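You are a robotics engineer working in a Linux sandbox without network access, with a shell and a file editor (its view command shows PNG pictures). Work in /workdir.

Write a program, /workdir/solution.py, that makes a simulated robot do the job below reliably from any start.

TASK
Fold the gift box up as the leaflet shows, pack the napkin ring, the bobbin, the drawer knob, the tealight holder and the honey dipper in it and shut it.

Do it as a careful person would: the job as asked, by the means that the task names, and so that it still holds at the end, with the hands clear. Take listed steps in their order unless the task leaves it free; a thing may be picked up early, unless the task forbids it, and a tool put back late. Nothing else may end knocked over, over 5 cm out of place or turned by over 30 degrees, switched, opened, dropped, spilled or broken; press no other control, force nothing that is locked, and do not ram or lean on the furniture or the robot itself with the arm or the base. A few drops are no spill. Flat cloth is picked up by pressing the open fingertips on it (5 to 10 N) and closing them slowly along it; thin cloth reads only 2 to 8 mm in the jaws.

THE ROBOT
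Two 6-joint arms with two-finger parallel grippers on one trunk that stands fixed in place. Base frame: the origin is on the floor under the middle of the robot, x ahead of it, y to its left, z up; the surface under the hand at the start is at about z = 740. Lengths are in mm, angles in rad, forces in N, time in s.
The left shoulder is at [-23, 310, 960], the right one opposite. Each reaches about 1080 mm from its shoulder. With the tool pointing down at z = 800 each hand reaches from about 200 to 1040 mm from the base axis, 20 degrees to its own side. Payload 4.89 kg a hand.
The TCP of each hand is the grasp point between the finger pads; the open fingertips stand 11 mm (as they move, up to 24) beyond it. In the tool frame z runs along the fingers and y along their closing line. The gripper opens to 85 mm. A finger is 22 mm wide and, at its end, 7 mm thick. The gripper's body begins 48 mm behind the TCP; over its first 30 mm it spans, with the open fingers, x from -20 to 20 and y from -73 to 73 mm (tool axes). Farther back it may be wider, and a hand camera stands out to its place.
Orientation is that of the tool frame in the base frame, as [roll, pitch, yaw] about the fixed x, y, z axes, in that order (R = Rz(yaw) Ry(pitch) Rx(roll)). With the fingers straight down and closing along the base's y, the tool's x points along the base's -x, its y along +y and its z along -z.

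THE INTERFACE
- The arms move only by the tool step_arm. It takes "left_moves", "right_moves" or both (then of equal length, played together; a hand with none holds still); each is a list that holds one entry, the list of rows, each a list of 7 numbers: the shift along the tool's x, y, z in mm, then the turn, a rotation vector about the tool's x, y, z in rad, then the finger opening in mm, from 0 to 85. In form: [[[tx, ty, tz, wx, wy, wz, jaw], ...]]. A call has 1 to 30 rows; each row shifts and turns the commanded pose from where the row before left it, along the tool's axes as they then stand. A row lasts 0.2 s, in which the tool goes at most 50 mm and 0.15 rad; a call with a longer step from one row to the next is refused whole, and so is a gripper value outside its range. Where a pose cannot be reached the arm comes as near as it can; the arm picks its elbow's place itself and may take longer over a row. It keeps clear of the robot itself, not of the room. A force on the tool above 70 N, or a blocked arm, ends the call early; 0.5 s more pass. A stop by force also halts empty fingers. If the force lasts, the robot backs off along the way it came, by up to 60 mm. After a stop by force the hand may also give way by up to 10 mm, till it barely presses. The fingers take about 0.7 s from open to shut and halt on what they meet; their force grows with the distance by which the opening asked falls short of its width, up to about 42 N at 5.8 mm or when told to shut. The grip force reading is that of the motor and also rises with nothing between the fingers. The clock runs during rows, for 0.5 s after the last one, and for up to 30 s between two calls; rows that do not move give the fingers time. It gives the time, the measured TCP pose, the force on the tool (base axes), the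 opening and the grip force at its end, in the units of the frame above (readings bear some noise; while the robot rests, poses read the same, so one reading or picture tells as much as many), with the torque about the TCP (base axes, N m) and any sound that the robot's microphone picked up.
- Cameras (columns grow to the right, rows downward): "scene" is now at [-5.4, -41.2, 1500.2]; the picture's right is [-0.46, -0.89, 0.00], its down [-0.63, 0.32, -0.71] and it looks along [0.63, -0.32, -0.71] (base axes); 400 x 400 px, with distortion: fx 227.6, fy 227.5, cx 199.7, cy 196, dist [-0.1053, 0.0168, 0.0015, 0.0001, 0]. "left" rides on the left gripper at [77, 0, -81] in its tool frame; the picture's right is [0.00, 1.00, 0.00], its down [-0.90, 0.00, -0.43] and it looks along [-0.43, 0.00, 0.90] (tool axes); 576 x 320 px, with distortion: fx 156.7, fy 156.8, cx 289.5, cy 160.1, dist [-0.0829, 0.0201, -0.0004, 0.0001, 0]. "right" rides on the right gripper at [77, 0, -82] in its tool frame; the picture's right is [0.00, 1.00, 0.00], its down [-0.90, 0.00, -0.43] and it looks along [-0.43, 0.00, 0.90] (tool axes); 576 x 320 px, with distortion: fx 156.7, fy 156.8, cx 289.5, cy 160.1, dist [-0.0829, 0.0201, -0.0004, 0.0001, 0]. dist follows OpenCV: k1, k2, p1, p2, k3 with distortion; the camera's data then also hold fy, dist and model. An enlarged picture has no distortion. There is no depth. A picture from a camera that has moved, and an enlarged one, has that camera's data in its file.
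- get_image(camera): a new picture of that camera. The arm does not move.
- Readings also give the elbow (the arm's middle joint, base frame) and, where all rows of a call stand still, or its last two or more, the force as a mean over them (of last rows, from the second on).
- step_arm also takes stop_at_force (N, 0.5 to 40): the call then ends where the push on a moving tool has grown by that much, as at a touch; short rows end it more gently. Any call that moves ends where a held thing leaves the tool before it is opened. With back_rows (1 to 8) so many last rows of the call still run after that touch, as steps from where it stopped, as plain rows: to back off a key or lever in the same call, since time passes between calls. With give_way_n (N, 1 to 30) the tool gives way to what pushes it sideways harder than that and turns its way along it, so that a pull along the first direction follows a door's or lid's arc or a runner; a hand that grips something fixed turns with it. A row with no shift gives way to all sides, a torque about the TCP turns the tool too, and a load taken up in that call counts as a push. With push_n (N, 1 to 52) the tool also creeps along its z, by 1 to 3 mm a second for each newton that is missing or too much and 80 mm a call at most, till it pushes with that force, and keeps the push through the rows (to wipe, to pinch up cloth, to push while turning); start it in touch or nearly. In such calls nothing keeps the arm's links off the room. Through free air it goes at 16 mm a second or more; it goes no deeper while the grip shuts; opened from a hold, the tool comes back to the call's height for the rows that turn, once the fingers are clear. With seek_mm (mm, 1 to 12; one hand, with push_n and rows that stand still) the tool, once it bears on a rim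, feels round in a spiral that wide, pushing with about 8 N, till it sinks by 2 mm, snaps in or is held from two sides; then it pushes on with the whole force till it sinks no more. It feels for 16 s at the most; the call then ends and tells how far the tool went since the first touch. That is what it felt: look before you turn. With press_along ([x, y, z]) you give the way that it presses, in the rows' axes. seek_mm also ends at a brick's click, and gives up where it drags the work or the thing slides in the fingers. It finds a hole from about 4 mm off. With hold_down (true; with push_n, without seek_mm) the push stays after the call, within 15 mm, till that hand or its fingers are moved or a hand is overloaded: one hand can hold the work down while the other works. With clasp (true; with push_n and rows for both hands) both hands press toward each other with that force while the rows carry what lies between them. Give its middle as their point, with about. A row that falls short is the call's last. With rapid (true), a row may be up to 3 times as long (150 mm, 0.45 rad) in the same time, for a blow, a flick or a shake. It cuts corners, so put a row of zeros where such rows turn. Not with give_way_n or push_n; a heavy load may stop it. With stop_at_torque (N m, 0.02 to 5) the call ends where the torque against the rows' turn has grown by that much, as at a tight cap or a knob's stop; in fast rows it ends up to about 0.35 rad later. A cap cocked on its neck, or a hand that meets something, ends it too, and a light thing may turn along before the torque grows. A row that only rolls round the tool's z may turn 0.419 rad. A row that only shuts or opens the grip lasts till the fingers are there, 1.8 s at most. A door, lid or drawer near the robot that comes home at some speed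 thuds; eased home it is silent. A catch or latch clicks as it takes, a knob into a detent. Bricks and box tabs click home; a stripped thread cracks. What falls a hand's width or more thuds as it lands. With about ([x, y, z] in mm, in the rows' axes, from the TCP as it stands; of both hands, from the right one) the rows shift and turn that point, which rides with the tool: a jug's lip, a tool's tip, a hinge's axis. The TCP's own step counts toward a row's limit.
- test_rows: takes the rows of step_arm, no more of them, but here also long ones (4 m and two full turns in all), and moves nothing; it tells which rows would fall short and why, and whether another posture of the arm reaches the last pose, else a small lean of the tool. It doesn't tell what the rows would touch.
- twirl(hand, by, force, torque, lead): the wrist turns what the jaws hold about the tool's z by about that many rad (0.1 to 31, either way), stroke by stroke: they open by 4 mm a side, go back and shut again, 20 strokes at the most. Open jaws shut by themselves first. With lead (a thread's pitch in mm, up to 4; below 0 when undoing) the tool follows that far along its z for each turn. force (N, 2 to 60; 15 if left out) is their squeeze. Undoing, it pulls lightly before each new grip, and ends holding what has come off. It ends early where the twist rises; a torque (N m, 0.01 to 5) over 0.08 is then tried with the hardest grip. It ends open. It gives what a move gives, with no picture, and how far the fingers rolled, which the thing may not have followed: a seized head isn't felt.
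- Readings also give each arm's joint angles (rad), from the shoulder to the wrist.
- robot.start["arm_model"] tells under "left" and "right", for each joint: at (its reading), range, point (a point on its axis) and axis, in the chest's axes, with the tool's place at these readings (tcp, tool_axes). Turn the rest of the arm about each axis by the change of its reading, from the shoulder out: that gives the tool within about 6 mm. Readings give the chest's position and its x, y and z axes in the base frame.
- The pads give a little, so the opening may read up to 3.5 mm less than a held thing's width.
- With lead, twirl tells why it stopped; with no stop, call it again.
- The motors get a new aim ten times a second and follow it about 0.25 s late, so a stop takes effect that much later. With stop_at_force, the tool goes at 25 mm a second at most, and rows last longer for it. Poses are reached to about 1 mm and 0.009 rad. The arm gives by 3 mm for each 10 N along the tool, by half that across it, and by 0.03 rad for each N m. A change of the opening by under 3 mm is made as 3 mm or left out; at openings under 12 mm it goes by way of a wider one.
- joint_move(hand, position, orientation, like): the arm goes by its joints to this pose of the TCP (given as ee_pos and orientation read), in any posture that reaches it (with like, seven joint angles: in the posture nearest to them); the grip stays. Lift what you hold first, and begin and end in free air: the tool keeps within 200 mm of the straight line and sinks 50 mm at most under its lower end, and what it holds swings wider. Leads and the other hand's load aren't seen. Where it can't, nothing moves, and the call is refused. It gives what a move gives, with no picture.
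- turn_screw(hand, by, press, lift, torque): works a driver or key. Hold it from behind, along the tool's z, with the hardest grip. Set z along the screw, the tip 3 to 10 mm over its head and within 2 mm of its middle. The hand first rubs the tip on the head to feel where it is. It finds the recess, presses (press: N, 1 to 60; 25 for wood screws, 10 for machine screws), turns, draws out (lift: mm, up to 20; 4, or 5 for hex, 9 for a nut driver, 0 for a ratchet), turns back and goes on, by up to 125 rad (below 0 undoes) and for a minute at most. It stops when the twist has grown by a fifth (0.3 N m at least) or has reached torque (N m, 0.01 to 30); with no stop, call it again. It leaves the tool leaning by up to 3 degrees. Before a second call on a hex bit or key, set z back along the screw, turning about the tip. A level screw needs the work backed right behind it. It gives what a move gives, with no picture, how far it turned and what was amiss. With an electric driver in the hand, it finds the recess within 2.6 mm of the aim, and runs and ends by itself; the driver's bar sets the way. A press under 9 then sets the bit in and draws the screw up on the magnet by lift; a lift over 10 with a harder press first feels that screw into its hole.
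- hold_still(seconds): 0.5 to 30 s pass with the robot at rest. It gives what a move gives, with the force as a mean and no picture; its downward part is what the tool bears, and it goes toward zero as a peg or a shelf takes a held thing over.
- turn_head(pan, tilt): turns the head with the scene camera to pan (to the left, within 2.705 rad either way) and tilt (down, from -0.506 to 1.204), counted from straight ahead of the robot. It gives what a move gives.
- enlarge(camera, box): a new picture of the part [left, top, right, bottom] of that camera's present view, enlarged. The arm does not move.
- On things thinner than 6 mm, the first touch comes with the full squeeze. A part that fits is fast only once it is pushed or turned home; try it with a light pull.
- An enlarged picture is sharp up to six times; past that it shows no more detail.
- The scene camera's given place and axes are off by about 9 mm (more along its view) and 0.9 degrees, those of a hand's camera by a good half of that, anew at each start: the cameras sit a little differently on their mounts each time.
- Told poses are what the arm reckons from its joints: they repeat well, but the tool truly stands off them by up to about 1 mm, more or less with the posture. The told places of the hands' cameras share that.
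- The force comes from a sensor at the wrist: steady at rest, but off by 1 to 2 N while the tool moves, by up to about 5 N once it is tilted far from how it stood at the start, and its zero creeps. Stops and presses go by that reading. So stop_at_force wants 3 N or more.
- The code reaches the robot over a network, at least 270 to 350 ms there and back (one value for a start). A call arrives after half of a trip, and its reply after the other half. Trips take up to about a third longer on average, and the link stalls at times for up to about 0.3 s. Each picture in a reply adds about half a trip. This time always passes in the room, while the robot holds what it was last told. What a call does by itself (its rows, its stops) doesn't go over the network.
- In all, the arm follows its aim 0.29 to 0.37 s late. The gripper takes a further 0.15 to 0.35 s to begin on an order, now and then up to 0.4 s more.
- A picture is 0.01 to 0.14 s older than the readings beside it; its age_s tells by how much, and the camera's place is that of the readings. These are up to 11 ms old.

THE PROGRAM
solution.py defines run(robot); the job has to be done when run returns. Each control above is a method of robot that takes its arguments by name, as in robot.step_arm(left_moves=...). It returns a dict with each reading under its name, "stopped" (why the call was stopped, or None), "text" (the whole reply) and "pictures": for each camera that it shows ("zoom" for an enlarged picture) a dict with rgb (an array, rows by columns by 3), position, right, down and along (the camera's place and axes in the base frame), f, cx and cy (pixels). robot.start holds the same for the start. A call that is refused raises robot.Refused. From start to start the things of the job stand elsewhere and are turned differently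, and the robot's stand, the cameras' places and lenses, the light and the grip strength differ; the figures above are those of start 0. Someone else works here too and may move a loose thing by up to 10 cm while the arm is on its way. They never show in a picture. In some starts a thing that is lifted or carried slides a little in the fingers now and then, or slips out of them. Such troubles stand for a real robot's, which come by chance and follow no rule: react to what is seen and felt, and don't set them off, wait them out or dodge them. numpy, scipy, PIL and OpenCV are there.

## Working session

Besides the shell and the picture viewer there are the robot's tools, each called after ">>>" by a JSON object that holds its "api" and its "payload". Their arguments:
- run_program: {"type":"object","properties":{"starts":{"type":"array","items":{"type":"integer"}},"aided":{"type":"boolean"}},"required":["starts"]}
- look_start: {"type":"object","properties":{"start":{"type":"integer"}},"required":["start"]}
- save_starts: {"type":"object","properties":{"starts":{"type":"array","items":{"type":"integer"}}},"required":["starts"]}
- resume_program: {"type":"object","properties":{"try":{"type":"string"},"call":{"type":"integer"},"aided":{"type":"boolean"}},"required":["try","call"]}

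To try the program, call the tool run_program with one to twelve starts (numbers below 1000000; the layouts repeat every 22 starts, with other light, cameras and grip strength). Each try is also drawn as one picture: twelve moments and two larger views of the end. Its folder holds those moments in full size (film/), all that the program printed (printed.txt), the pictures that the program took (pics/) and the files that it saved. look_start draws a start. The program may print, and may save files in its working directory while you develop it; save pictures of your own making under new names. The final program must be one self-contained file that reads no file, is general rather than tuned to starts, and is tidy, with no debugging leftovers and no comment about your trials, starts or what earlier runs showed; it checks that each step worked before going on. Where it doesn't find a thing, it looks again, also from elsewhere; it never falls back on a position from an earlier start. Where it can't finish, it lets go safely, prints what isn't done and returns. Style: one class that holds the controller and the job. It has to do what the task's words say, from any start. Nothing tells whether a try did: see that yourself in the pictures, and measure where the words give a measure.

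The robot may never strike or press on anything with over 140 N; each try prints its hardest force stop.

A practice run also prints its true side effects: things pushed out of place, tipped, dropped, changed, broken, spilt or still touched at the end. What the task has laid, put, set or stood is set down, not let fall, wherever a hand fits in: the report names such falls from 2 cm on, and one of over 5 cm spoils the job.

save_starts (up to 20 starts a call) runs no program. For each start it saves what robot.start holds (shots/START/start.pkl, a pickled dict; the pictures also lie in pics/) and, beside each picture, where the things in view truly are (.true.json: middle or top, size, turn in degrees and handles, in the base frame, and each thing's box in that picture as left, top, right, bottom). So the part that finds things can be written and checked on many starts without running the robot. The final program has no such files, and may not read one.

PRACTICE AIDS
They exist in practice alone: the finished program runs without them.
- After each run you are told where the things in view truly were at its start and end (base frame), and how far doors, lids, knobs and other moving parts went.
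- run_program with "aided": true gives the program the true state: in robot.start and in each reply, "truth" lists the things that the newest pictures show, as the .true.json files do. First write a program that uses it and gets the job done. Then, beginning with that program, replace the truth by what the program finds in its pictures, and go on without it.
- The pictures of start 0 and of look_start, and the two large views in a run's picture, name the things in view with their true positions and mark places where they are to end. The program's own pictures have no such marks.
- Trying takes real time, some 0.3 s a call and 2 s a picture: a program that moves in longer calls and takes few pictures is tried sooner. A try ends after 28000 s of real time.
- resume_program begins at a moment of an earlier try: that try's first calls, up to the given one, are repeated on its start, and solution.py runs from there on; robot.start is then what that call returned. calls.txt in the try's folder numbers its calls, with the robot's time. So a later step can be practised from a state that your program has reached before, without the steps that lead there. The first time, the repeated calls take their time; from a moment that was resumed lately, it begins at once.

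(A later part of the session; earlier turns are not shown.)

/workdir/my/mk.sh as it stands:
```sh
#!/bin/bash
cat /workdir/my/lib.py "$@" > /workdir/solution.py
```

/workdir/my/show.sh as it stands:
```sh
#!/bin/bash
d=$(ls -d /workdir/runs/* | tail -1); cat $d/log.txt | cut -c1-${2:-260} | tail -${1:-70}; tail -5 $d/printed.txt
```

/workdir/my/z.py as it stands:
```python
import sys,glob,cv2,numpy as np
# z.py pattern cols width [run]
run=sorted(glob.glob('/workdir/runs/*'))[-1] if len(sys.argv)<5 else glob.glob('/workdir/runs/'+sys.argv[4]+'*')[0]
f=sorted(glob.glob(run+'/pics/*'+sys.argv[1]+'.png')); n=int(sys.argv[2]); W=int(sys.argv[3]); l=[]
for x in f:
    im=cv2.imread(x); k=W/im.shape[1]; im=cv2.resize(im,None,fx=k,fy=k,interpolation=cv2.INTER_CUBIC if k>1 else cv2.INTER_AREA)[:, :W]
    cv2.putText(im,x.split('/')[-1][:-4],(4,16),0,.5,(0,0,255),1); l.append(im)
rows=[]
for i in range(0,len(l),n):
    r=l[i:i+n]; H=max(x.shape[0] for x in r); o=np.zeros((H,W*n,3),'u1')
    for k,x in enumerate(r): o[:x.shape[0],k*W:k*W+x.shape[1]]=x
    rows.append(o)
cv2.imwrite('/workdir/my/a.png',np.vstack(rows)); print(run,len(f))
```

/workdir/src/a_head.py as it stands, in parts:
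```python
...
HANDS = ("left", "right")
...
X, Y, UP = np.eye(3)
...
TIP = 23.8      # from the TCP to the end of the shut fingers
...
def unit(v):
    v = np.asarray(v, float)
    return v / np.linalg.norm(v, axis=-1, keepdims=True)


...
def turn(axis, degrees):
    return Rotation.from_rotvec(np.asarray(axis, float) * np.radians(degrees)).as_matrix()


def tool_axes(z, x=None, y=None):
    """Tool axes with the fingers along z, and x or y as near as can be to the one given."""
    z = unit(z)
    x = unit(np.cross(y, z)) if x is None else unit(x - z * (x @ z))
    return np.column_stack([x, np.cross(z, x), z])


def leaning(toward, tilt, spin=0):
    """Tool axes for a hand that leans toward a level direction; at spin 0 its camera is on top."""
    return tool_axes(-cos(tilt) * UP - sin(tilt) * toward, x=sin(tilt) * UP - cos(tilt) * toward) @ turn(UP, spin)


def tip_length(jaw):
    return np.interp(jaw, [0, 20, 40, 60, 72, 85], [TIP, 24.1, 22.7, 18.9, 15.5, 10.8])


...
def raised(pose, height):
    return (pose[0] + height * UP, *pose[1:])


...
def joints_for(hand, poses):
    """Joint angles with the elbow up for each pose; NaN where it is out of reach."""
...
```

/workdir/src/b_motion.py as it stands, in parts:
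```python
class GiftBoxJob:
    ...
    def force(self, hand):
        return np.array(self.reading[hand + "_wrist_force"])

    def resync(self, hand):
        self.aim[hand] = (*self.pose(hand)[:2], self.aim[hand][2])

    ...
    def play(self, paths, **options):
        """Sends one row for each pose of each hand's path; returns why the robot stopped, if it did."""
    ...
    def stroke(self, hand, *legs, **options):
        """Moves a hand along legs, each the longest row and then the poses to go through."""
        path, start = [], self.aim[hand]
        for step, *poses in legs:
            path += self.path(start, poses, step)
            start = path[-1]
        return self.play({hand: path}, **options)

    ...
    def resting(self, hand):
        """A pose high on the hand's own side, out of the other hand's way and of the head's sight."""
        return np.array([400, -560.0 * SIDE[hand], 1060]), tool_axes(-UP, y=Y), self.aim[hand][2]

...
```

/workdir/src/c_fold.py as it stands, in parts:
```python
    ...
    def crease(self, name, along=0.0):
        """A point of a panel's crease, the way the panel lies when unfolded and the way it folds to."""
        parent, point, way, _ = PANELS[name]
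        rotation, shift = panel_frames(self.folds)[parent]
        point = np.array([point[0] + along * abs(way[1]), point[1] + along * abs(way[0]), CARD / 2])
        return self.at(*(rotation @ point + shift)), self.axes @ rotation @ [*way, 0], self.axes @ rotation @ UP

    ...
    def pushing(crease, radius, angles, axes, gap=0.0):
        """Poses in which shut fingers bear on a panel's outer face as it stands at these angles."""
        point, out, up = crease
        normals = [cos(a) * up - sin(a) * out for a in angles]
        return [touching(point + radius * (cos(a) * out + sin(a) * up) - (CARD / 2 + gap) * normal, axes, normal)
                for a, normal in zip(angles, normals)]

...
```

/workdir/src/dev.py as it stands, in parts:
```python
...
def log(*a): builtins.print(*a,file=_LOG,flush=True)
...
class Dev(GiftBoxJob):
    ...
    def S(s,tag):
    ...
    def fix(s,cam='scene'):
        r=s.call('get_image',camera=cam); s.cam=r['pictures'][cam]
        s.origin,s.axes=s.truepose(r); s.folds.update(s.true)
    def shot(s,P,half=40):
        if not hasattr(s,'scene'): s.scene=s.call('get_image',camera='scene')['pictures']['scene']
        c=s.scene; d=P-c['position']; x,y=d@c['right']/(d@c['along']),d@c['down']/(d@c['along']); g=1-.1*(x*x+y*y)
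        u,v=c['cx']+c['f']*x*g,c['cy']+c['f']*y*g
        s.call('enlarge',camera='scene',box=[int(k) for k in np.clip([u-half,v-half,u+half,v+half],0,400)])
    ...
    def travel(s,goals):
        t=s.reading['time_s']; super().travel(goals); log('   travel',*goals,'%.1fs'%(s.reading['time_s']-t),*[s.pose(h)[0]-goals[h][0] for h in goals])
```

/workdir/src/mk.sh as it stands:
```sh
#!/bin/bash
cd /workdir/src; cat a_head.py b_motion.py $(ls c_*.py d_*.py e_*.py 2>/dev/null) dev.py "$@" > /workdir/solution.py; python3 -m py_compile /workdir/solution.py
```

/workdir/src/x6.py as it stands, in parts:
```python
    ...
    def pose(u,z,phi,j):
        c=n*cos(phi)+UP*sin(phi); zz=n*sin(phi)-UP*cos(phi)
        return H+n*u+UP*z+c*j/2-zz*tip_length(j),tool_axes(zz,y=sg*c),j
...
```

```bash
cd /workdir; my/show.sh 100 220
```

```text
plan left 1 spot [ -0. -80.   3.] az 280 tilt 35 room 30 cpu 1.92
   travel left right 5.4s [-0.6  1.  -0.6] [ 0.   0.5 -0.3]
floor -2.8 #6 39.5 L [162.6  -0.2  23.7] F [-0.3  1.2  1.7] j0/19 hold43 box [-0.3  0.3] -3.0 0 
push0    #7 41.5 L [154.    1.2  24. ] F [16.  -0.7  0.8] j0/16 hold43 box [-0.3  0.3] -3.0 0 
push     #8 42.9 L [151.7   3.   24.3] F [21.1  3.  -0.5] j0/16 hold44 box [-2.3  0.2] -2.0 0 
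t45      #9 45.0 L [132.1   0.   52.3] F [ 0.   1.  -0.6] j0/19 hold39 box [-2.3  0.2] -2.0 0 RS=5
rest     #10 46.9 L [157.6   0.2  26.4] F [ 0.2  0.  -0.7] j0/19 hold39 box [-2.3  0.2] -2.0 0 RS=5
push0    #11 48.9 L [151.2   0.7  24.1] F [14.8 -1.1  0. ] j0/16 hold40 box [-2.3  0.2] -2.0 0 RS=6
push     #12 50.3 L [149.1   2.2  25.5] F [20.8  2.   1. ] j0/16 hold41 box [-4.3  0.1] -1.0 0 RS=7
t45      #13 52.5 L [134.3   1.9  55.6] F [12.1  3.   4.8] j0/16 hold40 box [-4.2 -0.9] -1.0 0 RS=48
rest     #14 54.4 L [155.5   0.6  26.6] F [0.1 0.6 0.7] j0/19 hold40 box [-4.2 -0.9] -1.0 0 RS=21
top      #15 60.1 L [69.1 -0.1 44.1] F [24.1 -0.9 22.3] j0/16 hold40 box [-4.2 -0.9] -1.0 0 RS=151 RBE=-40 RFE=-40
dwelt    #16 86.0 L [64.6  0.1 38.8] F [14.   1.7 16.6] j0/16 hold40 box [-5.2 -1. ] 0.0 0 RS=161 RBE=-79 RFE=-79
back     #17 88.5 L [113.3   0.1 113.6] F [ 0.5  0.2 -0.6] j0/19 hold40 box [-5.2 -1. ] 0.0 0 RS=96 RBE=-45 RFE=-45
plan left 0 keep room 31 cpu 3.02
   travel left 6.2s [ 0.5  0.2 -1.1]
top      #20 100.9 L [-70.1  -0.5  42.1] F [-24.5   6.3  23.5] j0/16 hold41 box [ 7.8 -0.3] -2.0 0 LS=150 RS=96 LBE=-35 RBE=-45 LFE=-35 RFE=-45
dwelt    #21 126.8 L [-66.4  -0.5  37.9] F [-15.1   3.   14.1] j0/16 hold41 box [ 8.8 -0.3] -3.0 0 LS=160 RS=96 LBE=-77 RBE=-45 LFE=-77 RFE=-45
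back     #22 129.5 L [-129.6   -0.6  115. ] F [-0.9  2.1 -2.3] j0/19 hold42 box [ 8.8 -0.3] -3.0 0 LS=96 RS=96 LBE=-44 RBE=-45 LFE=-44 RFE=-45
plan right 0 spot [-20.  20.   3.] az 200 tilt 25 room 29 cpu 1.57
   travel right left 9.1s [ 0.5  0.2 -0.2] [0.5 0.  0.1]
top      #29 146.7 hold19 R [ 79.8 -68.   43.5] F [0.3 0.7 0.1] j0/22 box [-21.9  29.3] -9.0 0 LS=96 RS=97 LBE=-44 RBE=-45 LFE=-44
dwelt    #30 149.6 hold19 R [ 79.8 -68.1  43.6] F [ 0.5  0.4 -0.4] j0/21 box [-21.8  28.3] -9.0 0 LS=96 RS=97 LBE=-44 RBE=-45 LFE=-44
back     #31 152.5 hold20 R [  65.1 -122.2  113.3] F [ 0.2  0.7 -0.1] j0/20 box [-21.8  28.3] -9.0 0 LS=96 RS=97 LBE=-44 RBE=-45 LFE=-44 RFE=2
plan right 0 spot [-20.  80.   3.] az 180 tilt 25 room 33 cpu 1.58
   travel right left 6.3s [ 0.5 -0.5  0.3] [ 0.7  0.1 -0.2]
top      #36 166.7 hold20 R [-80.1 -68.4  44.1] F [0.9 0.2 0.7] j0/21 box [-20.8  28.4] -9.0 0 LS=96 RS=97 LBE=-44 RBE=-45 LFE=-44 RFE=2
dwelt    #37 169.5 hold20 R [-80.  -68.6  44. ] F [1.  0.3 0.7] j0/21 box [-20.8  28.4] -9.0 0 LS=96 RS=97 LBE=-44 RBE=-45 LFE=-44 RFE=2
back     #38 173.1 hold20 R [ -64.5 -121.7  113.6] F [ 0.2  1.  -0.4] j0/21 box [-20.8  28.4] -9.0 0 LS=96 RS=97 LBE=-44 RBE=-45 LFE=-44 RFE=2
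plan right 0 keep room 22 cpu 1.54
   travel right 3.9s [ 1.  -0.2 -0.7]
floor -2.5 #43 182.3 hold40 R [   1.  -220.2   24. ] F [-0.6  2.   2.3] j0/20 box [0.3 0.3] -9.0 0 LS=96 RS=97 LBE=-44 RBE=-45 LFE=-44 RFE=2
push0    #44 184.2 hold40 R [  -0.4 -212.8   24.3] F [ -1.7 -18.8   7. ] j0/16 box [0.3 0.3] -9.0 0 LS=96 RS=97 LBE=-44 RBE=-45 LFE=-44 RFE=2
push     #45 185.4 hold40 R [  -0.5 -212.5   24.3] F [ -2.4 -22.8   6.3] j0/16 box [0.3 0.3] -9.0 0 LS=96 RS=97 LBE=-44 RBE=-45 LFE=-44 RFE=2
t45      #46 187.5 hold40 R [  -0.1 -198.8   57.2] F [ -0.9 -17.9  10. ] j0/16 box [0.3 0.3] -9.0 0 LS=96 RS=83 LBE=-44 RBE=-45 WT=5 LFE=-44 IW=42 RFE=2 tab [-88.1  37.1]
rest     #47 189.5 hold40 R [  -0.7 -218.6   26.3] F [0.9 0.1 0.1] j0/21 box [0.3 0.3] -9.0 0 LS=96 RS=83 LBE=-44 RBE=-45 LFE=-44 IW=18 RFE=2
up       #48 195.7 hold40 R [   0.1 -101.6  112.1] F [-0.8  0.5 -0.5] j0/21 box [0.3 0.3] -9.0 0 LS=96 RS=83 LBE=-44 RBE=-45 WT=-1 LFE=-44 IW=17 RFE=2
psi35    #49 197.2 hold40 R [  0.3 -88.4 108.9] F [ 1.   1.  -0.3] j0/21 box [0.3 0.3] -9.0 0 LS=96 RS=83 LBE=-44 RBE=-45 WT=-1 LFE=-44 IW=17 RFE=2
psi50    #50 198.6 hold40 R [  0.  -81.2 100.3] F [ 0.7 -0.3  0.2] j0/21 box [0.3 0.3] -9.0 0 LS=96 RS=83 LBE=-44 RBE=-45 WT=-1 LFE=-44 IW=17 RFE=2
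psi65    #51 199.9 hold40 R [  0.1 -75.7  90.4] F [-0.4  0.5  0.3] j0/21 box [0.3 0.3] -9.0 0 LS=96 RS=83 LBE=-44 RBE=-45 WT=-1 LFE=-44 IW=17 RFE=2
psi85    #52 201.5 hold40 R [  0.4 -73.1  76.6] F [0.5 0.2 1.3] j0/21 box [0.3 0.3] -9.0 0 LS=96 RS=83 LBE=-44 RBE=-45 WT=-1 LFE=-44 IW=17 RFE=2
psi95    #53 202.7 hold40 R [ -0.2 -72.   71.2] F [-0.1  1.1 -0.6] j0/21 box [0.3 0.3] -9.0 0 LS=96 RS=83 LBE=-44 RBE=-45 WT=-1 LFE=-44 IW=17 RFE=2
psi110   #54 203.8 hold40 R [ -0.4 -71.8  65.6] F [0.7 0.2 0.4] j0/21 box [0.3 0.3] -9.0 0 LS=96 RS=83 LBE=-44 RBE=-45 WT=-1 LFE=-44 IW=17 RFE=2
psi125   #55 205.0 hold40 R [  0.2 -73.8  60. ] F [1.  0.9 0.5] j0/21 box [0.3 0.3] -9.0 0 LS=96 RS=83 LBE=-44 RBE=-45 WT=-1 LFE=-44 IW=17 RFE=2
psi140   #56 206.2 hold40 R [  0.1 -76.9  55.3] F [0.2 0.4 0.4] j0/21 box [0.3 0.3] -9.0 0 LS=96 RS=83 LBE=-44 RBE=-45 WT=-1 LFE=-44 IW=17 RFE=2
dwelt    #57 212.0 hold40 R [ -0.1 -76.9  55.4] F [0.1 0.4 0.2] j0/21 box [ 1.4 -0.5] -9.0 0 LS=96 RS=83 LBE=-44 RBE=-45 WT=-1 LFE=-44 IW=17 RFE=2
off      #58 215.2 hold39 R [  -0.5 -143.7  140.4] F [ 0.3 -0.3 -0.1] j0/21 box [ 1.4 -0.5] -9.0 0 LS=96 RS=83 LBE=-44 RBE=-45 WT=-1 LFE=-44 IW=17 RFE=2
plan right 0 spot [-20.  50.   3.] az 180 tilt 25 room 27 cpu 1.36
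   travel right left 6.3s [-1.   0.1 -0.1] [ 0.4 -0.  -0.4]
wall     #63 228.1 hold35 R [ -1.3 -77.4  75. ] F [ 1.   0.5 -0.4] j85/0 box [ 0.5 -0.7] -9.0 0 LS=96 RS=83 LBE=-44 RBE=-45 WT=-1 LFE=-44 IW=17 RFE=2
on       #64 231.0 hold35 R [ -1.1 -94.8  62. ] F [-0.2  1.9  0.1] j55/0 box [ 1.4 -0.5] -9.0 0 LS=96 RS=83 LBE=-44 RBE=-45 WT=-1 LFE=-44 IW=17 RFE=2
roll105  #65 232.8 hold35 R [ -1.2 -89.9  49.6] F [ 0.8  1.  -0.2] j50/0 box [ 1.4 -0.5] -9.0 0 LS=96 RS=83 LBE=-44 RBE=-45 WT=-1 LFE=-44 IW=17 RFE=2
roll135  #66 234.5 hold35 R [ -1.3 -90.   41.5] F [ 0.5  1.  -0.3] j37/0 box [ 1.4 -0.5] -9.0 0 LS=96 RS=83 LBE=-44 RBE=-45 WT=-1 LFE=-44 IW=17 RFE=2
roll155  #67 236.5 hold35 R [ -1.1 -92.2  37.5] F [0.4 1.  0.2] j26/0 box [ 1.4 -0.5] -9.0 0 LS=96 RS=83 LBE=-44 RBE=-45 WT=-1 LFE=-44 IW=17 RFE=2
roll162  #68 238.3 hold35 R [ -1.4 -93.1  36.8] F [-0.4  1.3  0.9] j22/0 box [ 1.4 -0.5] -9.0 0 LS=96 RS=83 LBE=-44 RBE=-45 WT=-1 LFE=-44 IW=17 RFE=2
roll170  #69 240.9 hold35 R [ -0.8 -94.4  34.4] F [1.  0.9 0.4] j16/0 box [ 1.4 -0.5] -9.0 0 LS=96 RS=83 LBE=-44 RBE=-45 WT=-1 LFE=-44 IW=17 RFE=2
squeeze  #70 242.9 hold35 R [ -0.5 -98.2  32.2] F [ 0.4  0.5 -0.3] j0/22 box [ 1.4 -0.5] -9.0 0 LS=96 RS=83 LBE=-44 RBE=-45 WT=-1 LFE=-44 IW=17 RFE=2
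out      #71 244.6 hold35 R [  -1.  -102.4   32.1] F [ 0.3  1.5 -0.2] j0/21 box [ 1.4 -0.5] -9.0 0 LS=96 RS=83 LBE=-44 RBE=-45 WT=-1 LFE=-44 IW=17 RFE=2
in       #72 246.4 hold35 R [ -0.8 -98.3  32. ] F [ 1.  -0.   0.1] j0/21 box [ 1.4 -0.5] -9.0 0 LS=96 RS=83 LBE=-44 RBE=-45 WT=-1 LFE=-44 IW=17 RFE=2
down     #73 248.0 hold35 R [ -0.6 -98.6  26.9] F [0.1 0.7 1.1] j0/17 box [ 1.4 -0.5] -9.0 0 LS=96 RS=83 LBE=-44 RBE=-45 WT=-1 LFE=-44 IW=17 RFE=2
open     #74 249.9 hold35 R [ -0.6 -99.   31.6] F [0.4 0.1 0.5] j30/0 box [ 1.4 -0.5] -9.0 0 LS=96 RS=83 LBE=-44 RBE=-45 WT=-1 LFE=-44 IW=17 RFE=2
off      #75 251.6 hold34 R [ -0.6 -98.6 112.2] F [ 0.4  0.5 -0.1] j30/0 box [ 1.6 -1.5] -9.0 0 LS=96 RS=83 LBE=-44 RBE=-45 WT=-1 LFE=-44 IW=17 RFE=2
```

```bash
cd /workdir; ls runs/038_start15/film; sed -n 36,48p runs/038_start15/calls.txt; cat runs/038_start15/printed.txt | head
```

```text
00_0s.png
01_16s.png
02_26s.png
03_40s.png
04_60s.png
05_89s.png
06_127s.png
07_139s.png
08_167s.png
09_196s.png
10_218s.png
11_252s.png
36 100.9 s step_arm
37 126.8 s hold_still
38 129.5 s step_arm
39 129.9 s get_image
40 133.6 s step_arm
41 135.9 s step_arm
42 138.6 s step_arm
43 140.3 s step_arm
44 141.9 s step_arm
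45 146.7 s step_arm
46 149.6 s hold_still
47 152.5 s step_arm
48 156.1 s step_arm
```

View /workdir/runs/038_start15/film.png

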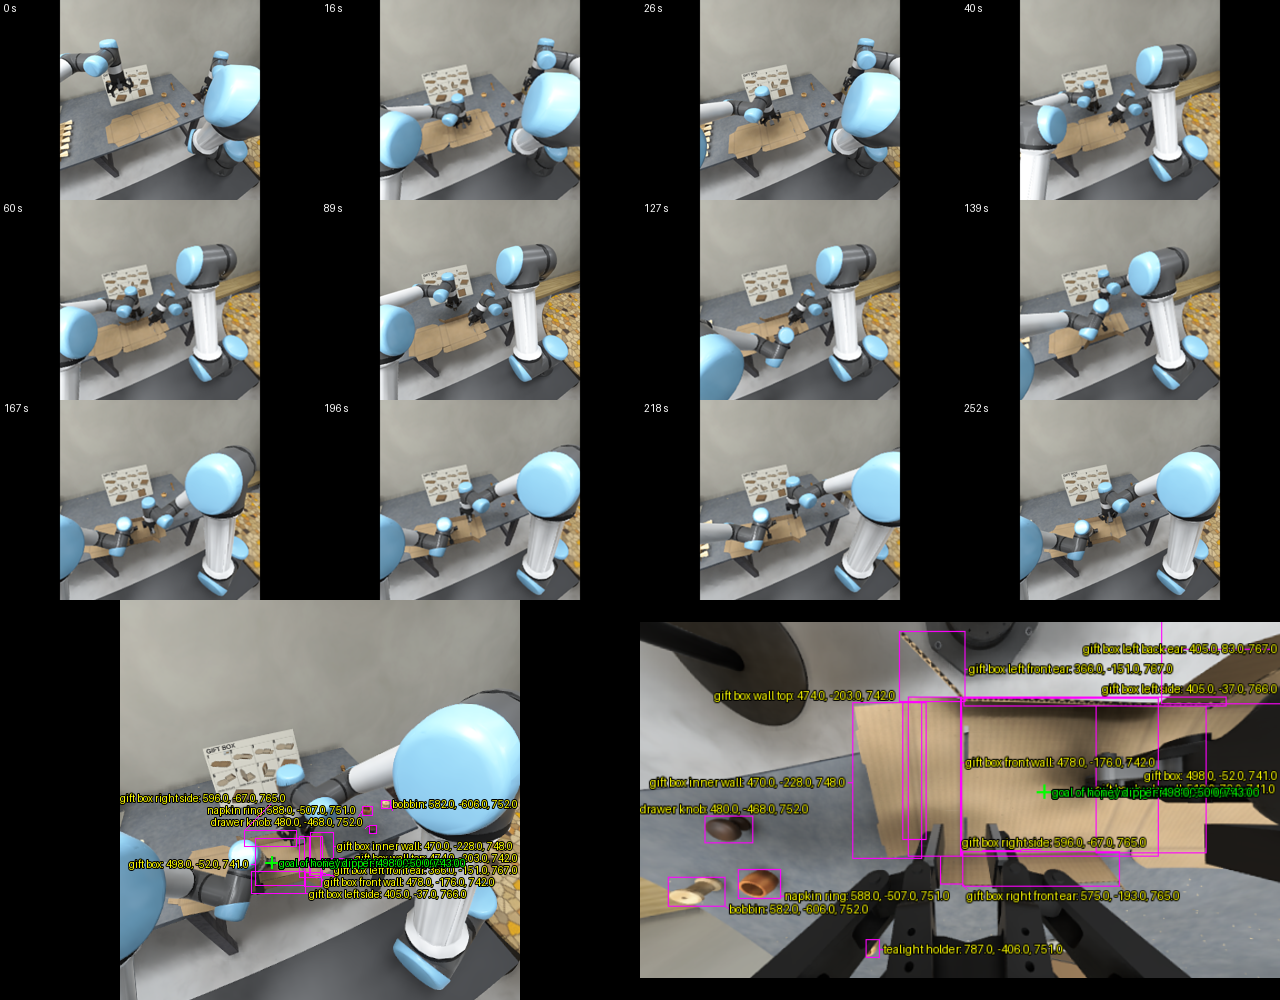

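```bash
cd /workdir/src; cat > x9.py <<'E'
def run(robot):
    s=Dev(robot); s.edge=(X,410.); s.fix(); h='left'
    def drag(jaw,f,step,d,tw=0,pn=True):
        R=leaning(s.axes@X*-1,0); p=s.at(0,30,3+tip_length(jaw))
        if abs(joints_for(h,[(p,R)])[0,5])>2: R=R@turn(UP,180)
        s.travel({h:(p+40*UP,R,jaw),'right':s.resting('right')}) if s.pose(h)[0][2]>900 else s.stroke(h,(40,(p+40*UP,R,jaw)))
        s.stroke(h,(20,(p+2*UP,R,jaw))); s.play({h:[s.aim[h]]*3},push_n=f)
        k={'push_n':f} if pn else {}
        if not pn: s.aim[h]=(p+2*UP,R,jaw)
        s.stroke(h,(step,(p+2*UP+s.axes@[*d,0],turn(UP,tw)@R,jaw)),**k); s.S('j%d f%d s%d'%(jaw,f,step)); s.resync(h)
        s.stroke(h,(30,raised(s.aim[h],40))); o,a=s.at(0,30,0),s.axes; s.fix('left'); log('     ==>',d,tw,(s.at(0,30,0)-o)@a,np.degrees(np.arctan2(*(s.axes[:,0]@a)[1::-1])))
    drag(0,12,8,(-20,80)); drag(0,25,8,(0,-60)); drag(0,25,3,(0,60)); drag(0,25,20,(0,-60)); drag(0,25,8,(0,60),pn=False); drag(0,6,8,(0,-60))
    drag(80,12,4,(0,100),15); drag(80,20,8,(0,-100),-15); drag(60,12,8,(0,100),15); drag(80,12,4,(0,0),-15)
    for sx in (-1,1):
        R=tool_axes(-UP,x=s.axes@X)
        if abs(joints_for(h,[(s.at(0,310,30),R)])[0,5])>2: R=R@turn(UP,180)
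        at=lambda x,z:(s.at(sx*x,310,z+TIP),R,0)
        s.stroke(h,(40,raised(s.aim[h],40))); s.travel({h:at(155,70)}); s.stroke(h,(30,at(155,8)),(5,at(155,0.5)),(8,at(141-60,0.5)),(30,at(90,60)))
        o,a=s.origin,s.axes; s.fix('left'); log('     ==> wing',sx,(s.origin-o)@a,np.degrees(np.arctan2(*(s.axes[:,0]@a)[1::-1])))
E
./mk.sh x9.py
```

```text
(no output)
```

>>> {"api": "run_program", "payload": {"starts": [15], "aided": true}}

```text
start 15: the program ran to its end; ended at 126 s after 78 calls; force stops 1, the hardest at 70 N; side effects: none; picture: runs/039_start15/film.png
truly, at the start (base frame, mm): gift box middle [572.0, -210.0, 741.0], turned 2.0 degrees; napkin ring middle [588.0, -507.0, 751.0], turned -19.0 degrees; gift box inside top [572.0, -208.0, 743.0], turned 2.0 degrees; bobbin middle [582.0, -606.0, 752.0], turned -6.0 degrees; drawer knob middle [480.0, -468.0, 752.0], turned -158.0 degrees; tealight holder middle [787.0, -406.0, 751.0], turned -83.0 degrees; honey dipper middle [879.0, -550.0, 751.0], turned -16.0 degrees; gift box left front ear middle [457.0, -342.0, 741.0], turned to -0.0 degrees (shut 90.0, open 0.0); gift box back wall middle [567.0, -84.0, 741.0], turned to -0.0 degrees (shut 90.0, open 0.0); gift box lid middle [563.0, 36.0, 741.0], turned to 0.0 degrees (shut 90.0, open 0.0); gift box inner wall middle [579.0, -390.0, 741.0], turned to 0.0 degrees (shut 90.0, open 0.0); gift box left lid wing middle [452.0, 35.0, 741.0], turned to 0.0 degrees (shut 90.0, open 0.0); gift box left back ear middle [447.0, -90.0, 741.0], turned to 0.0 degrees (shut 90.0, open 0.0); gift box right lid wing middle [673.0, 44.0, 741.0], turned to 0.0 degrees (shut 90.0, open 0.0); gift box right back ear middle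 [688.0, -80.0, 741.0], turned to 0.0 degrees (shut 90.0, open 0.0); gift box wall top middle [578.0, -363.0, 741.0], turned to 0.0 degrees (shut 90.0, open 0.0)
truly, at the end (base frame, mm): gift box middle [602.0, -138.0, 742.0], turned 7.0 degrees; napkin ring middle [588.0, -507.0, 751.0], turned -19.0 degrees; gift box inside top [602.0, -137.0, 743.0], turned 7.0 degrees; bobbin middle [582.0, -606.0, 752.0], turned -6.0 degrees; drawer knob middle [480.0, -468.0, 752.0], turned -158.0 degrees; tealight holder middle [787.0, -406.0, 751.0], turned -83.0 degrees; honey dipper middle [879.0, -550.0, 751.0], turned -16.0 degrees; gift box right lid wing middle [680.0, 123.0, 742.0], turned to -0.0 degrees (shut 90.0, open 0.0); gift box lid middle [571.0, 106.0, 742.0], turned to -0.0 degrees (shut 90.0, open 0.0); gift box lid flap middle [556.0, 221.0, 742.0], turned to 0.0 degrees (shut 90.0, open 0.0); gift box right back ear middle [706.0, 1.0, 742.0], turned to 0.1 degrees (shut 90.0, open 0.0); gift box back wall middle [586.0, -14.0, 742.0], turned to -0.0 degrees (shut 90.0, open 0.0); gift box left lid wing middle [460.0, 95.0, 742.0], turned to -0.0 degrees (shut 90.0, open 0.0); vane middle [719.0, 483.0, 768.0], turned -90.0 degrees; vane middle [663.0, 483.0, 768.0], turned -90.0 degrees; vane middle [775.0, 484.0, 768.0], turned -90.0 degrees
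truly, parts that move: gift box left front ear turns from 90 (shut) to 0 (open) degrees: -0 at the start, -0 to -0 on the way, 0 at the end; gift box back wall turns from 90 (shut) to 0 (open) degrees: -0 at the start, -0 to -0 on the way, -0 at the end; gift box lid turns from 90 (shut) to 0 (open) degrees: 0 at the start, 0 to 0 on the way, -0 at the end; gift box inner wall turns from 90 (shut) to 0 (open) degrees: 0 at the start, 0 to 0 on the way, 0 at the end; gift box left lid wing turns from 90 (shut) to 0 (open) degrees: 0 at the start, 0 to 0 on the way, -0 at the end; gift box left back ear turns from 90 (shut) to 0 (open) degrees: 0 at the start, 0 to 0.1 on the way, 0.1 at the end; gift box right lid wing turns from 90 (shut) to 0 (open) degrees: 0 at the start, 0 to 0 on the way, -0 at the end; gift box right back ear turns from 90 (shut) to 0 (open) degrees: 0 at the start, 0 to 0.1 on the way, 0.1 at the end
```

```bash
cd /workdir; my/show.sh 100 220; cd src; cat > x10.py <<'E'
def run(robot):
    s=Dev(robot); s.edge=(X,410.); s.fix(); h='right'; s.holder='left'
    for k in HANDS: s.aim[k]=(*s.aim[k][:2],0)
    s.S('start'); name='right front ear'
    point,out,inward=s.crease(name); crease=np.r_[point[:2],760],out,unit(inward*[1,1,0]); axes=s.aim[h][1]
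    s.stroke(h,(30,*s.pushing(crease,38,[-63],axes))); s.S('down')
    for a in (-40,-20,-8,0,6,12,20):
        s.stroke(h,(8,*s.pushing(crease,38,[a],axes))); s.S('a%d'%a); log(s.true[name],s.true['right side'])
        if np.linalg.norm(s.force(h))>8: break
    s.shot(s.at(96,-125,10),15)
E
./mk.sh x10.py
```

```text
   travel left right 2.5s [-0.2 -0.9 -0.3] [-0.8 -0.3 -0.1]
j0 f12 s8 #5 8.7 L [-18.5 107.3  26.5] F [ 0.3 -4.3 12.1] j0/16 box [-15.5  64.5] 1.0 0 
     ==> (-20, 80) 0 [-15.3  64.1   0. ] -1.3130941306051338
j0 f25 s8 #11 17.6 L [  1.1 -24.8  26.3] F [-0.7 10.9 27.7] j0/16 box [  3.7 -47.6] 1.0 0 
     ==> (0, -60) 0 [  3.4 -47.2   0. ] 0.04476266464689973
j0 f25 s3 #17 28.6 L [-1.  82.4 26.4] F [-1.1 -9.8 24.6] j0/16 box [ 2.  46.6] 1.0 0 
     ==> (0, 60) 0 [ 2.3 47.5  0. ] -0.28397513190344714
j0 f25 s20 #23 36.5 L [  1.6 -22.9  26.4] F [ 0.3 11.6 25.8] j0/16 box [  3.3 -48. ] 1.0 0 
     ==> (0, -60) 0 [  3.6 -48.5   0. ] 0.10901585044512604
j0 f25 s8 #29 45.1 L [-1.6 82.7 26.2] F [ -0.4 -10.1  24.1] j0/16 box [ 1.3 44.4] 0.0 0 
     ==> (0, 60) 0 [ 0.9 47.8  0. ] -0.4462198242221889
   ! 49.6 stops so far: 1, the hardest at 70 N stopped in row 2 (left hand): the force on the tool passed its limit at 70 N (the readings are from after the stop); the commanded pose is now the measured one
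   ! 51.2 stops so far: 1, the hardest at 70 N
   ! 54.0 stops so far: 1, the hardest at 70 N
j0 f6 s8 #35 54.0 L [  0.1 -29.7  26.5] F [0.6 3.8 7.6] j0/16 box [  2.4 -48.4] 0.0 0 
   ! 55.4 stops so far: 1, the hardest at 70 N
     ==> (0, -60) 0 [  2.9 -48.5   0. ] -0.1651500211344282
   ! 57.6 stops so far: 1, the hardest at 70 N
   ! 59.0 stops so far: 1, the hardest at 70 N
   ! 60.6 stops so far: 1, the hardest at 70 N
   ! 66.6 stops so far: 1, the hardest at 70 N
j80 f12 s4 #41 66.6 L [  0.3 126.9  14.1] F [-2.4 -3.6 12.6] j82/6 box [11.8 71. ] 7.0 0 
   ! 68.0 stops so far: 1, the hardest at 70 N stopped in row 2 (left hand): the held thing left the tool; the commanded pose is now the measured one
   ! 69.1 stops so far: 1, the hardest at 70 N
     ==> (0, 100) 15 [ 8. 71.  0.] 6.458178008387638
   ! 71.6 stops so far: 1, the hardest at 70 N
   ! 73.9 stops so far: 1, the hardest at 70 N
   ! 75.5 stops so far: 1, the hardest at 70 N
   ! 78.2 stops so far: 1, the hardest at 70 N stopped in row 10 (left hand): the held thing left the tool; the commanded pose is now the measured one
   ! 79.3 stops so far: 1, the hardest at 70 N
   ! 81.1 stops so far: 1, the hardest at 70 N
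j80 f20 s8 #50 81.1 L [  1.5 -68.2  13. ] F [-1.2  6.6 15.7] j84/10 box [  6.9 -74.4] 3.0 0 
   ! 82.4 stops so far: 1, the hardest at 70 N stopped in row 2 (left hand): the held thing left the tool; the commanded pose is now the measured one
   ! 83.5 stops so far: 1, the hardest at 70 N
   ! 84.7 stops so far: 1, the hardest at 70 N
     ==> (0, -100) -15 [  9.3 -75.    0. ] -4.055516469429973
   ! 87.2 stops so far: 1, the hardest at 70 N
   ! 88.5 stops so far: 1, the hardest at 70 N
   ! 90.1 stops so far: 1, the hardest at 70 N
   ! 92.9 stops so far: 1, the hardest at 70 N stopped in row 10 (left hand): the held thing left the tool; the commanded pose is now the measured one
   ! 94.2 stops so far: 1, the hardest at 70 N
   ! 95.9 stops so far: 1, the hardest at 70 N
j60 f12 s8 #60 95.9 L [ -0.5 127.   20.7] F [-0.3 -4.8 11.1] j62/4 box [ 7.7 69.2] 7.0 0 
   ! 97.2 stops so far: 1, the hardest at 70 N stopped in row 2 (left hand): the held thing left the tool; the commanded pose is now the measured one
   ! 98.3 stops so far: 1, the hardest at 70 N
     ==> (0, 100) 15 [ 5.5 69.6  0. ] 4.871711421596833
   ! 100.8 stops so far: 1, the hardest at 70 N
   ! 102.2 stops so far: 1, the hardest at 70 N
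   ! 104.4 stops so far: 1, the hardest at 70 N
   ! 105.8 stops so far: 1, the hardest at 70 N
j80 f12 s4 #67 105.8 L [ 1.2 28.6 13.9] F [ 0.4 -0.9 10.9] j82/5 box [-0.2  0.5] 7.0 0 
   ! 107.0 stops so far: 1, the hardest at 70 N stopped in row 2 (left hand): the held thing left the tool; the commanded pose is now the measured one
   ! 108.2 stops so far: 1, the hardest at 70 N
     ==> (0, 0) -15 [-0.4  0.6  0. ] -0.3488601138877215
   ! 110.0 stops so far: 1, the hardest at 70 N
   ! 112.1 stops so far: 1, the hardest at 70 N
   travel left 2.1s [-0.8 -0.6 -0.3]
   ! 116.7 stops so far: 1, the hardest at 70 N
     ==> wing -1 [17.6 -0.2  0. ] -8.410907765320541
   ! 118.3 stops so far: 1, the hardest at 70 N
   ! 120.5 stops so far: 1, the hardest at 70 N
   travel left 2.2s [-0.1 -0.3 -0.5]
   ! 125.1 stops so far: 1, the hardest at 70 N
     ==> wing 1 [-12.5 -13.8   0. ] 8.676852752362686
```

>>> {"api": "resume_program", "payload": {"try": "038_start15", "call": 43, "aided": true}}

```text
start 15: the program ran to its end; ended at 152 s after 11 calls; force stops 0; side effects: gift box right front ear is still touched; picture: runs/040_start15/film.png
truly, at the start (base frame, mm): gift box middle [572.0, -210.0, 741.0], turned 2.0 degrees; napkin ring middle [588.0, -507.0, 751.0], turned -19.0 degrees; gift box inside top [572.0, -208.0, 743.0], turned 2.0 degrees; bobbin middle [582.0, -606.0, 752.0], turned -6.0 degrees; drawer knob middle [480.0, -468.0, 752.0], turned -158.0 degrees; tealight holder middle [787.0, -406.0, 751.0], turned -83.0 degrees; honey dipper middle [879.0, -550.0, 751.0], turned -16.0 degrees; gift box left front ear middle [457.0, -342.0, 741.0], turned to -0.0 degrees (shut 90.0, open 0.0); gift box back wall middle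 [567.0, -84.0, 741.0], turned to -0.0 degrees (shut 90.0, open 0.0); gift box lid middle [563.0, 36.0, 741.0], turned to 0.0 degrees (shut 90.0, open 0.0); gift box inner wall middle [579.0, -390.0, 741.0], turned to 0.0 degrees (shut 90.0, open 0.0); gift box left lid wing middle [452.0, 35.0, 741.0], turned to 0.0 degrees (shut 90.0, open 0.0); gift box left back ear middle [447.0, -90.0, 741.0], turned to 0.0 degrees (shut 90.0, open 0.0); gift box right lid wing middle [673.0, 44.0, 741.0], turned to 0.0 degrees (shut 90.0, open 0.0); gift box right back ear middle [688.0, -80.0, 741.0], turned to 0.0 degrees (shut 90.0, open 0.0); gift box wall top middle [578.0, -363.0, 741.0], turned to 0.0 degrees (shut 90.0, open 0.0)
truly, at the end (base frame, mm): gift box middle [494.0, -88.0, 742.0], turned -9.0 degrees; napkin ring middle [588.0, -507.0, 751.0], turned -19.0 degrees; gift box inside top [494.0, -86.0, 743.0], turned -9.0 degrees; drawer knob middle [480.0, -468.0, 752.0], turned -158.0 degrees; tealight holder middle [787.0, -406.0, 751.0], turned -83.0 degrees; honey dipper middle [879.0, -550.0, 751.0], turned -16.0 degrees; gift box right front ear middle [582.0, -227.0, 767.0], turned to -30.7 degrees (shut 90.0, open 0.0); gift box left side middle [401.0, -73.0, 766.0], turned to 95.8 degrees (shut 90.0, open 0.0); gift box right side middle [587.0, -103.0, 766.0], turned to 96.3 degrees (shut 90.0, open 0.0); gift box back wall middle [514.0, 36.0, 741.0], turned to -0.0 degrees (shut 90.0, open 0.0); gift box front wall middle [474.0, -212.0, 742.0], turned to 0.0 degrees (shut 90.0, open 0.0); gift box wall top middle [470.0, -239.0, 742.0], turned to -0.0 degrees (shut 90.0, open 0.0); gift box left back ear middle [401.0, 46.0, 767.0], turned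 to -43.8 degrees (shut 90.0, open 0.0); gift box right back ear middle [624.0, 10.0, 767.0], turned to -45.3 degrees (shut 90.0, open 0.0); gift box inner wall middle [466.0, -266.0, 742.0], turned to -0.0 degrees (shut 90.0, open 0.0); gift box left front ear middle [362.0, -188.0, 767.0], turned to -43.8 degrees (shut 90.0, open 0.0)
truly, parts that move: gift box left front ear turns from 90 (shut) to 0 (open) degrees: -0 at the start, -76.6 to -0 on the way, -43.8 at the end; gift box back wall turns from 90 (shut) to 0 (open) degrees: -0 at the start, -0 to -0 on the way, -0 at the end; gift box lid turns from 90 (shut) to 0 (open) degrees: 0 at the start, 0 to 0 on the way, 0 at the end; gift box inner wall turns from 90 (shut) to 0 (open) degrees: 0 at the start, 0 to 0 on the way, -0 at the end; gift box left lid wing turns from 90 (shut) to 0 (open) degrees: 0 at the start, 0 to 0 on the way, 0 at the end; gift box left back ear turns from 90 (shut) to 0 (open) degrees: 0 at the start, -76.6 to 0 on the way, -43.8 at the end; gift box right lid wing turns from 90 (shut) to 0 (open) degrees: 0 at the start, 0 to 0 on the way, 0 at the end; gift box right back ear turns from 90 (shut) to 0 (open) degrees: 0 at the start, -78.9 to 0 on the way, -45.3 at the end
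```

```bash
cd /workdir; my/show.sh 100 220
```

```text
start    #1 140.3 hold-1 R [ 136.3 -102.3   98.7] F [ 0.6  0.9 -0.6] j0/21 box [-0.4 -0.4] -3.0 0 RFE=-45 LS=96 RS=96 LBE=-44 RBE=-45 LFE=-44
down     #2 142.2 hold-1 R [ 135.3 -102.6   43.7] F [-0.   0.7  0.6] j0/20 box [-0.4 -0.4] -3.0 0 RFE=-45 LS=96 RS=96 LBE=-44 RBE=-45 LFE=-44
a-40     #3 143.6 hold-0 R [ 126.  -114.9   43.9] F [ 0.  -0.1 -0.3] j0/21 box [-0.4 -0.4] -3.0 0 RFE=-39 LS=96 RS=96 LBE=-44 RBE=-45 LFE=-44
-39.3 96.3
a-20     #4 145.0 hold-1 R [ 115.2 -122.2   43.7] F [ 0.3  0.1 -0.5] j0/22 box [-5.3 -2.6] -4.0 0 RFE=-32 LS=96 RS=96 LBE=-44 RBE=-45 LFE=-44
-32.4 96.3
a-8      #5 146.4 hold-1 R [ 107.8 -127.9   43.1] F [-0.4  0.9 -0.4] j0/21 box [-10.2  -4.9] -5.0 0 RFE=-32 LS=96 RS=96 LBE=-44 RBE=-45 LFE=-44
-31.8 96.3
a0       #6 147.7 hold-1 R [ 102.5 -135.9   43.3] F [ 0.9  0.3 -0.5] j0/21 box [-14.1  -7. ] -7.0 0 RFE=-32 LS=96 RS=96 LBE=-44 RBE=-45 LFE=-44
-31.8 96.3
a6       #7 148.9 hold-1 R [  99.3 -141.5   43.3] F [ 0.8  0.9 -0.2] j0/21 box [-16.1  -8.1] -8.0 0 RFE=-31 LS=96 RS=96 LBE=-44 RBE=-45 LFE=-44
-31.0 96.3
a12      #8 150.0 hold-1 R [  94.9 -146.4   43.4] F [0.4 0.9 0.6] j0/21 box [-19.1  -9.2] -8.0 0 RFE=-30 LS=96 RS=96 LBE=-44 RBE=-45 LFE=-44
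-30.4 96.3
a20      #9 151.2 hold-1 R [  89.6 -145.6   43.4] F [1.  0.9 0.5] j0/21 box [-22.   -9.4] -9.0 0 RFE=-31 LS=96 RS=96 LBE=-44 RBE=-45 LFE=-44
-30.6 96.3
```

>>> {"api": "resume_program", "payload": {"try": "038_start15", "call": 44, "aided": true}}

```text
start 15: the program ran to its end; ended at 154 s after 11 calls; force stops 0; side effects: gift box is still touched; gift box right front ear is still touched; picture: runs/041_start15/film.png
truly, at the start (base frame, mm): gift box middle [572.0, -210.0, 741.0], turned 2.0 degrees; napkin ring middle [588.0, -507.0, 751.0], turned -19.0 degrees; gift box inside top [572.0, -208.0, 743.0], turned 2.0 degrees; bobbin middle [582.0, -606.0, 752.0], turned -6.0 degrees; drawer knob middle [480.0, -468.0, 752.0], turned -158.0 degrees; tealight holder middle [787.0, -406.0, 751.0], turned -83.0 degrees; honey dipper middle [879.0, -550.0, 751.0], turned -16.0 degrees; gift box left front ear middle [457.0, -342.0, 741.0], turned to -0.0 degrees (shut 90.0, open 0.0); gift box back wall middle [567.0, -84.0, 741.0], turned to -0.0 degrees (shut 90.0, open 0.0); gift box lid middle [563.0, 36.0, 741.0], turned to 0.0 degrees (shut 90.0, open 0.0); gift box inner wall middle [579.0, -390.0, 741.0], turned to 0.0 degrees (shut 90.0, open 0.0); gift box left lid wing middle [452.0, 35.0, 741.0], turned to 0.0 degrees (shut 90.0, open 0.0); gift box left back ear middle [447.0, -90.0, 741.0], turned to 0.0 degrees (shut 90.0, open 0.0); gift box right lid wing middle [673.0, 44.0, 741.0], turned to 0.0 degrees (shut 90.0, open 0.0); gift box right back ear middle [688.0, -80.0, 741.0], turned to 0.0 degrees (shut 90.0, open 0.0); gift box wall top middle [578.0, -363.0, 741.0], turned to 0.0 degrees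 (shut 90.0, open 0.0)
truly, at the end (base frame, mm): gift box middle [517.0, -80.0, 742.0], turned -3.0 degrees; napkin ring middle [588.0, -507.0, 751.0], turned -19.0 degrees; gift box inside top [517.0, -78.0, 744.0], turned -3.0 degrees; drawer knob middle [480.0, -468.0, 752.0], turned -158.0 degrees; tealight holder middle [787.0, -406.0, 751.0], turned -83.0 degrees; honey dipper middle [879.0, -550.0, 751.0], turned -16.0 degrees; gift box right front ear middle [593.0, -210.0, 765.0], turned to 16.7 degrees (shut 90.0, open 0.0); gift box left side middle [423.0, -75.0, 766.0], turned to 95.9 degrees (shut 90.0, open 0.0); gift box wall top middle [509.0, -233.0, 742.0], turned to 1.1 degrees (shut 90.0, open 0.0); gift box front wall middle [511.0, -206.0, 742.0], turned to -2.5 degrees (shut 90.0, open 0.0); gift box inner wall middle [508.0, -260.0, 741.0], turned to 1.0 degrees (shut 90.0, open 0.0); gift box back wall middle [523.0, 46.0, 741.0], turned to 0.5 degrees (shut 90.0, open 0.0); gift box right side middle [608.0, -84.0, 766.0], turned to 103.2 degrees (shut 90.0, open 0.0); gift box left back ear middle [410.0, 43.0, 767.0], turned to -43.8 degrees (shut 90.0, open 0.0); gift box right back ear middle [632.0, 32.0, 769.0], turned to -45.3 degrees (shut 90.0, open 0.0); gift box left front ear middle [397.0, -193.0, 769.0], turned to -43.8 degrees (shut 90.0, open 0.0)
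truly, parts that move: gift box left front ear turns from 90 (shut) to 0 (open) degrees: -0 at the start, -43.8 to -0 on the way, -43.8 at the end; gift box back wall turns from 90 (shut) to 0 (open) degrees: -0 at the start, -0 to 0.5 on the way, 0.5 at the end; gift box lid turns from 90 (shut) to 0 (open) degrees: 0 at the start, 0 to 0 on the way, 0 at the end; gift box inner wall turns from 90 (shut) to 0 (open) degrees: 0 at the start, 0 to 1 on the way, 1 at the end; gift box left lid wing turns from 90 (shut) to 0 (open) degrees: 0 at the start, 0 to 0 on the way, 0 at the end; gift box left back ear turns from 90 (shut) to 0 (open) degrees: 0 at the start, -43.8 to 0 on the way, -43.8 at the end; gift box right lid wing turns from 90 (shut) to 0 (open) degrees: 0 at the start, 0 to 0 on the way, 0 at the end; gift box right back ear turns from 90 (shut) to 0 (open) degrees: 0 at the start, -45.3 to 0 on the way, -45.3 at the end
```

```bash
cd /workdir; my/show.sh 100 220; python3 my/z.py zoom 1 500
```

```text
start    #1 141.9 hold20 R [ 135.8 -101.9   98.9] F [ 0.8  0.5 -0.4] j0/21 box [ 0.4 -0.3] -3.0 0 RFE=-45 LS=96 RS=96 LBE=-44 RBE=-45 LFE=-44
down     #2 143.8 hold21 R [ 135.3 -102.7   43.1] F [0.8 0.1 0. ] j0/21 box [ 0.4 -0.3] -3.0 0 RFE=-45 LS=96 RS=96 LBE=-44 RBE=-45 LFE=-44
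a-40     #3 145.2 hold21 R [ 126.2 -115.4   43.7] F [0.8 1.3 0. ] j0/21 box [ 0.4 -0.3] -3.0 0 RFE=-38 LS=96 RS=96 LBE=-44 RBE=-45 LFE=-44
-37.6 96.3
a-20     #4 146.6 hold21 R [ 115.4 -122.    43.7] F [ 1.3  0.6 -0.3] j0/21 box [ 0.4 -0.3] -3.0 0 RFE=-14 LS=96 RS=96 LBE=-44 RBE=-45 LFE=-44
-14.4 96.3
a-8      #5 147.9 hold21 R [ 107.8 -128.2   43.5] F [0.8 1.1 0. ] j0/21 box [ 0.4 -0.3] -3.0 0 LS=96 RS=96 LBE=-44 RBE=-45 LFE=-44
-1.0 96.3
a0       #6 149.3 hold20 R [ 102.5 -136.3   43.1] F [1.3 0.4 0.3] j0/20 box [ 0.4 -0.3] -3.0 0 RFE=9 LS=96 RS=96 LBE=-44 RBE=-45 LFE=-44
9.4 96.3
a6       #7 150.5 hold21 R [  98.6 -141.8   43.5] F [0.9 1.3 0.1] j0/21 box [ 0.4 -0.3] -3.0 0 RFE=14 LS=96 RS=96 LBE=-44 RBE=-45 LFE=-44
14.1 96.3
a12      #8 151.8 hold20 R [  95.2 -146.5   44. ] F [3.  1.  0.5] j0/21 box [ 0.4 -0.3] -3.0 0 RFE=16 LS=96 RS=96 LBE=-44 RBE=-45 LFE=-44
16.3 96.4
a20      #9 152.9 hold22 R [  91.9 -146.7   44. ] F [ 8.1 -1.7  0.9] j0/21 box [ 0.4 -0.3] -3.0 0 RFE=16 LS=96 RS=103 LBE=-44 FW=-2 RBE=-45 LFE=-44
16.4 103.1
/workdir/runs/041_start15 1
```

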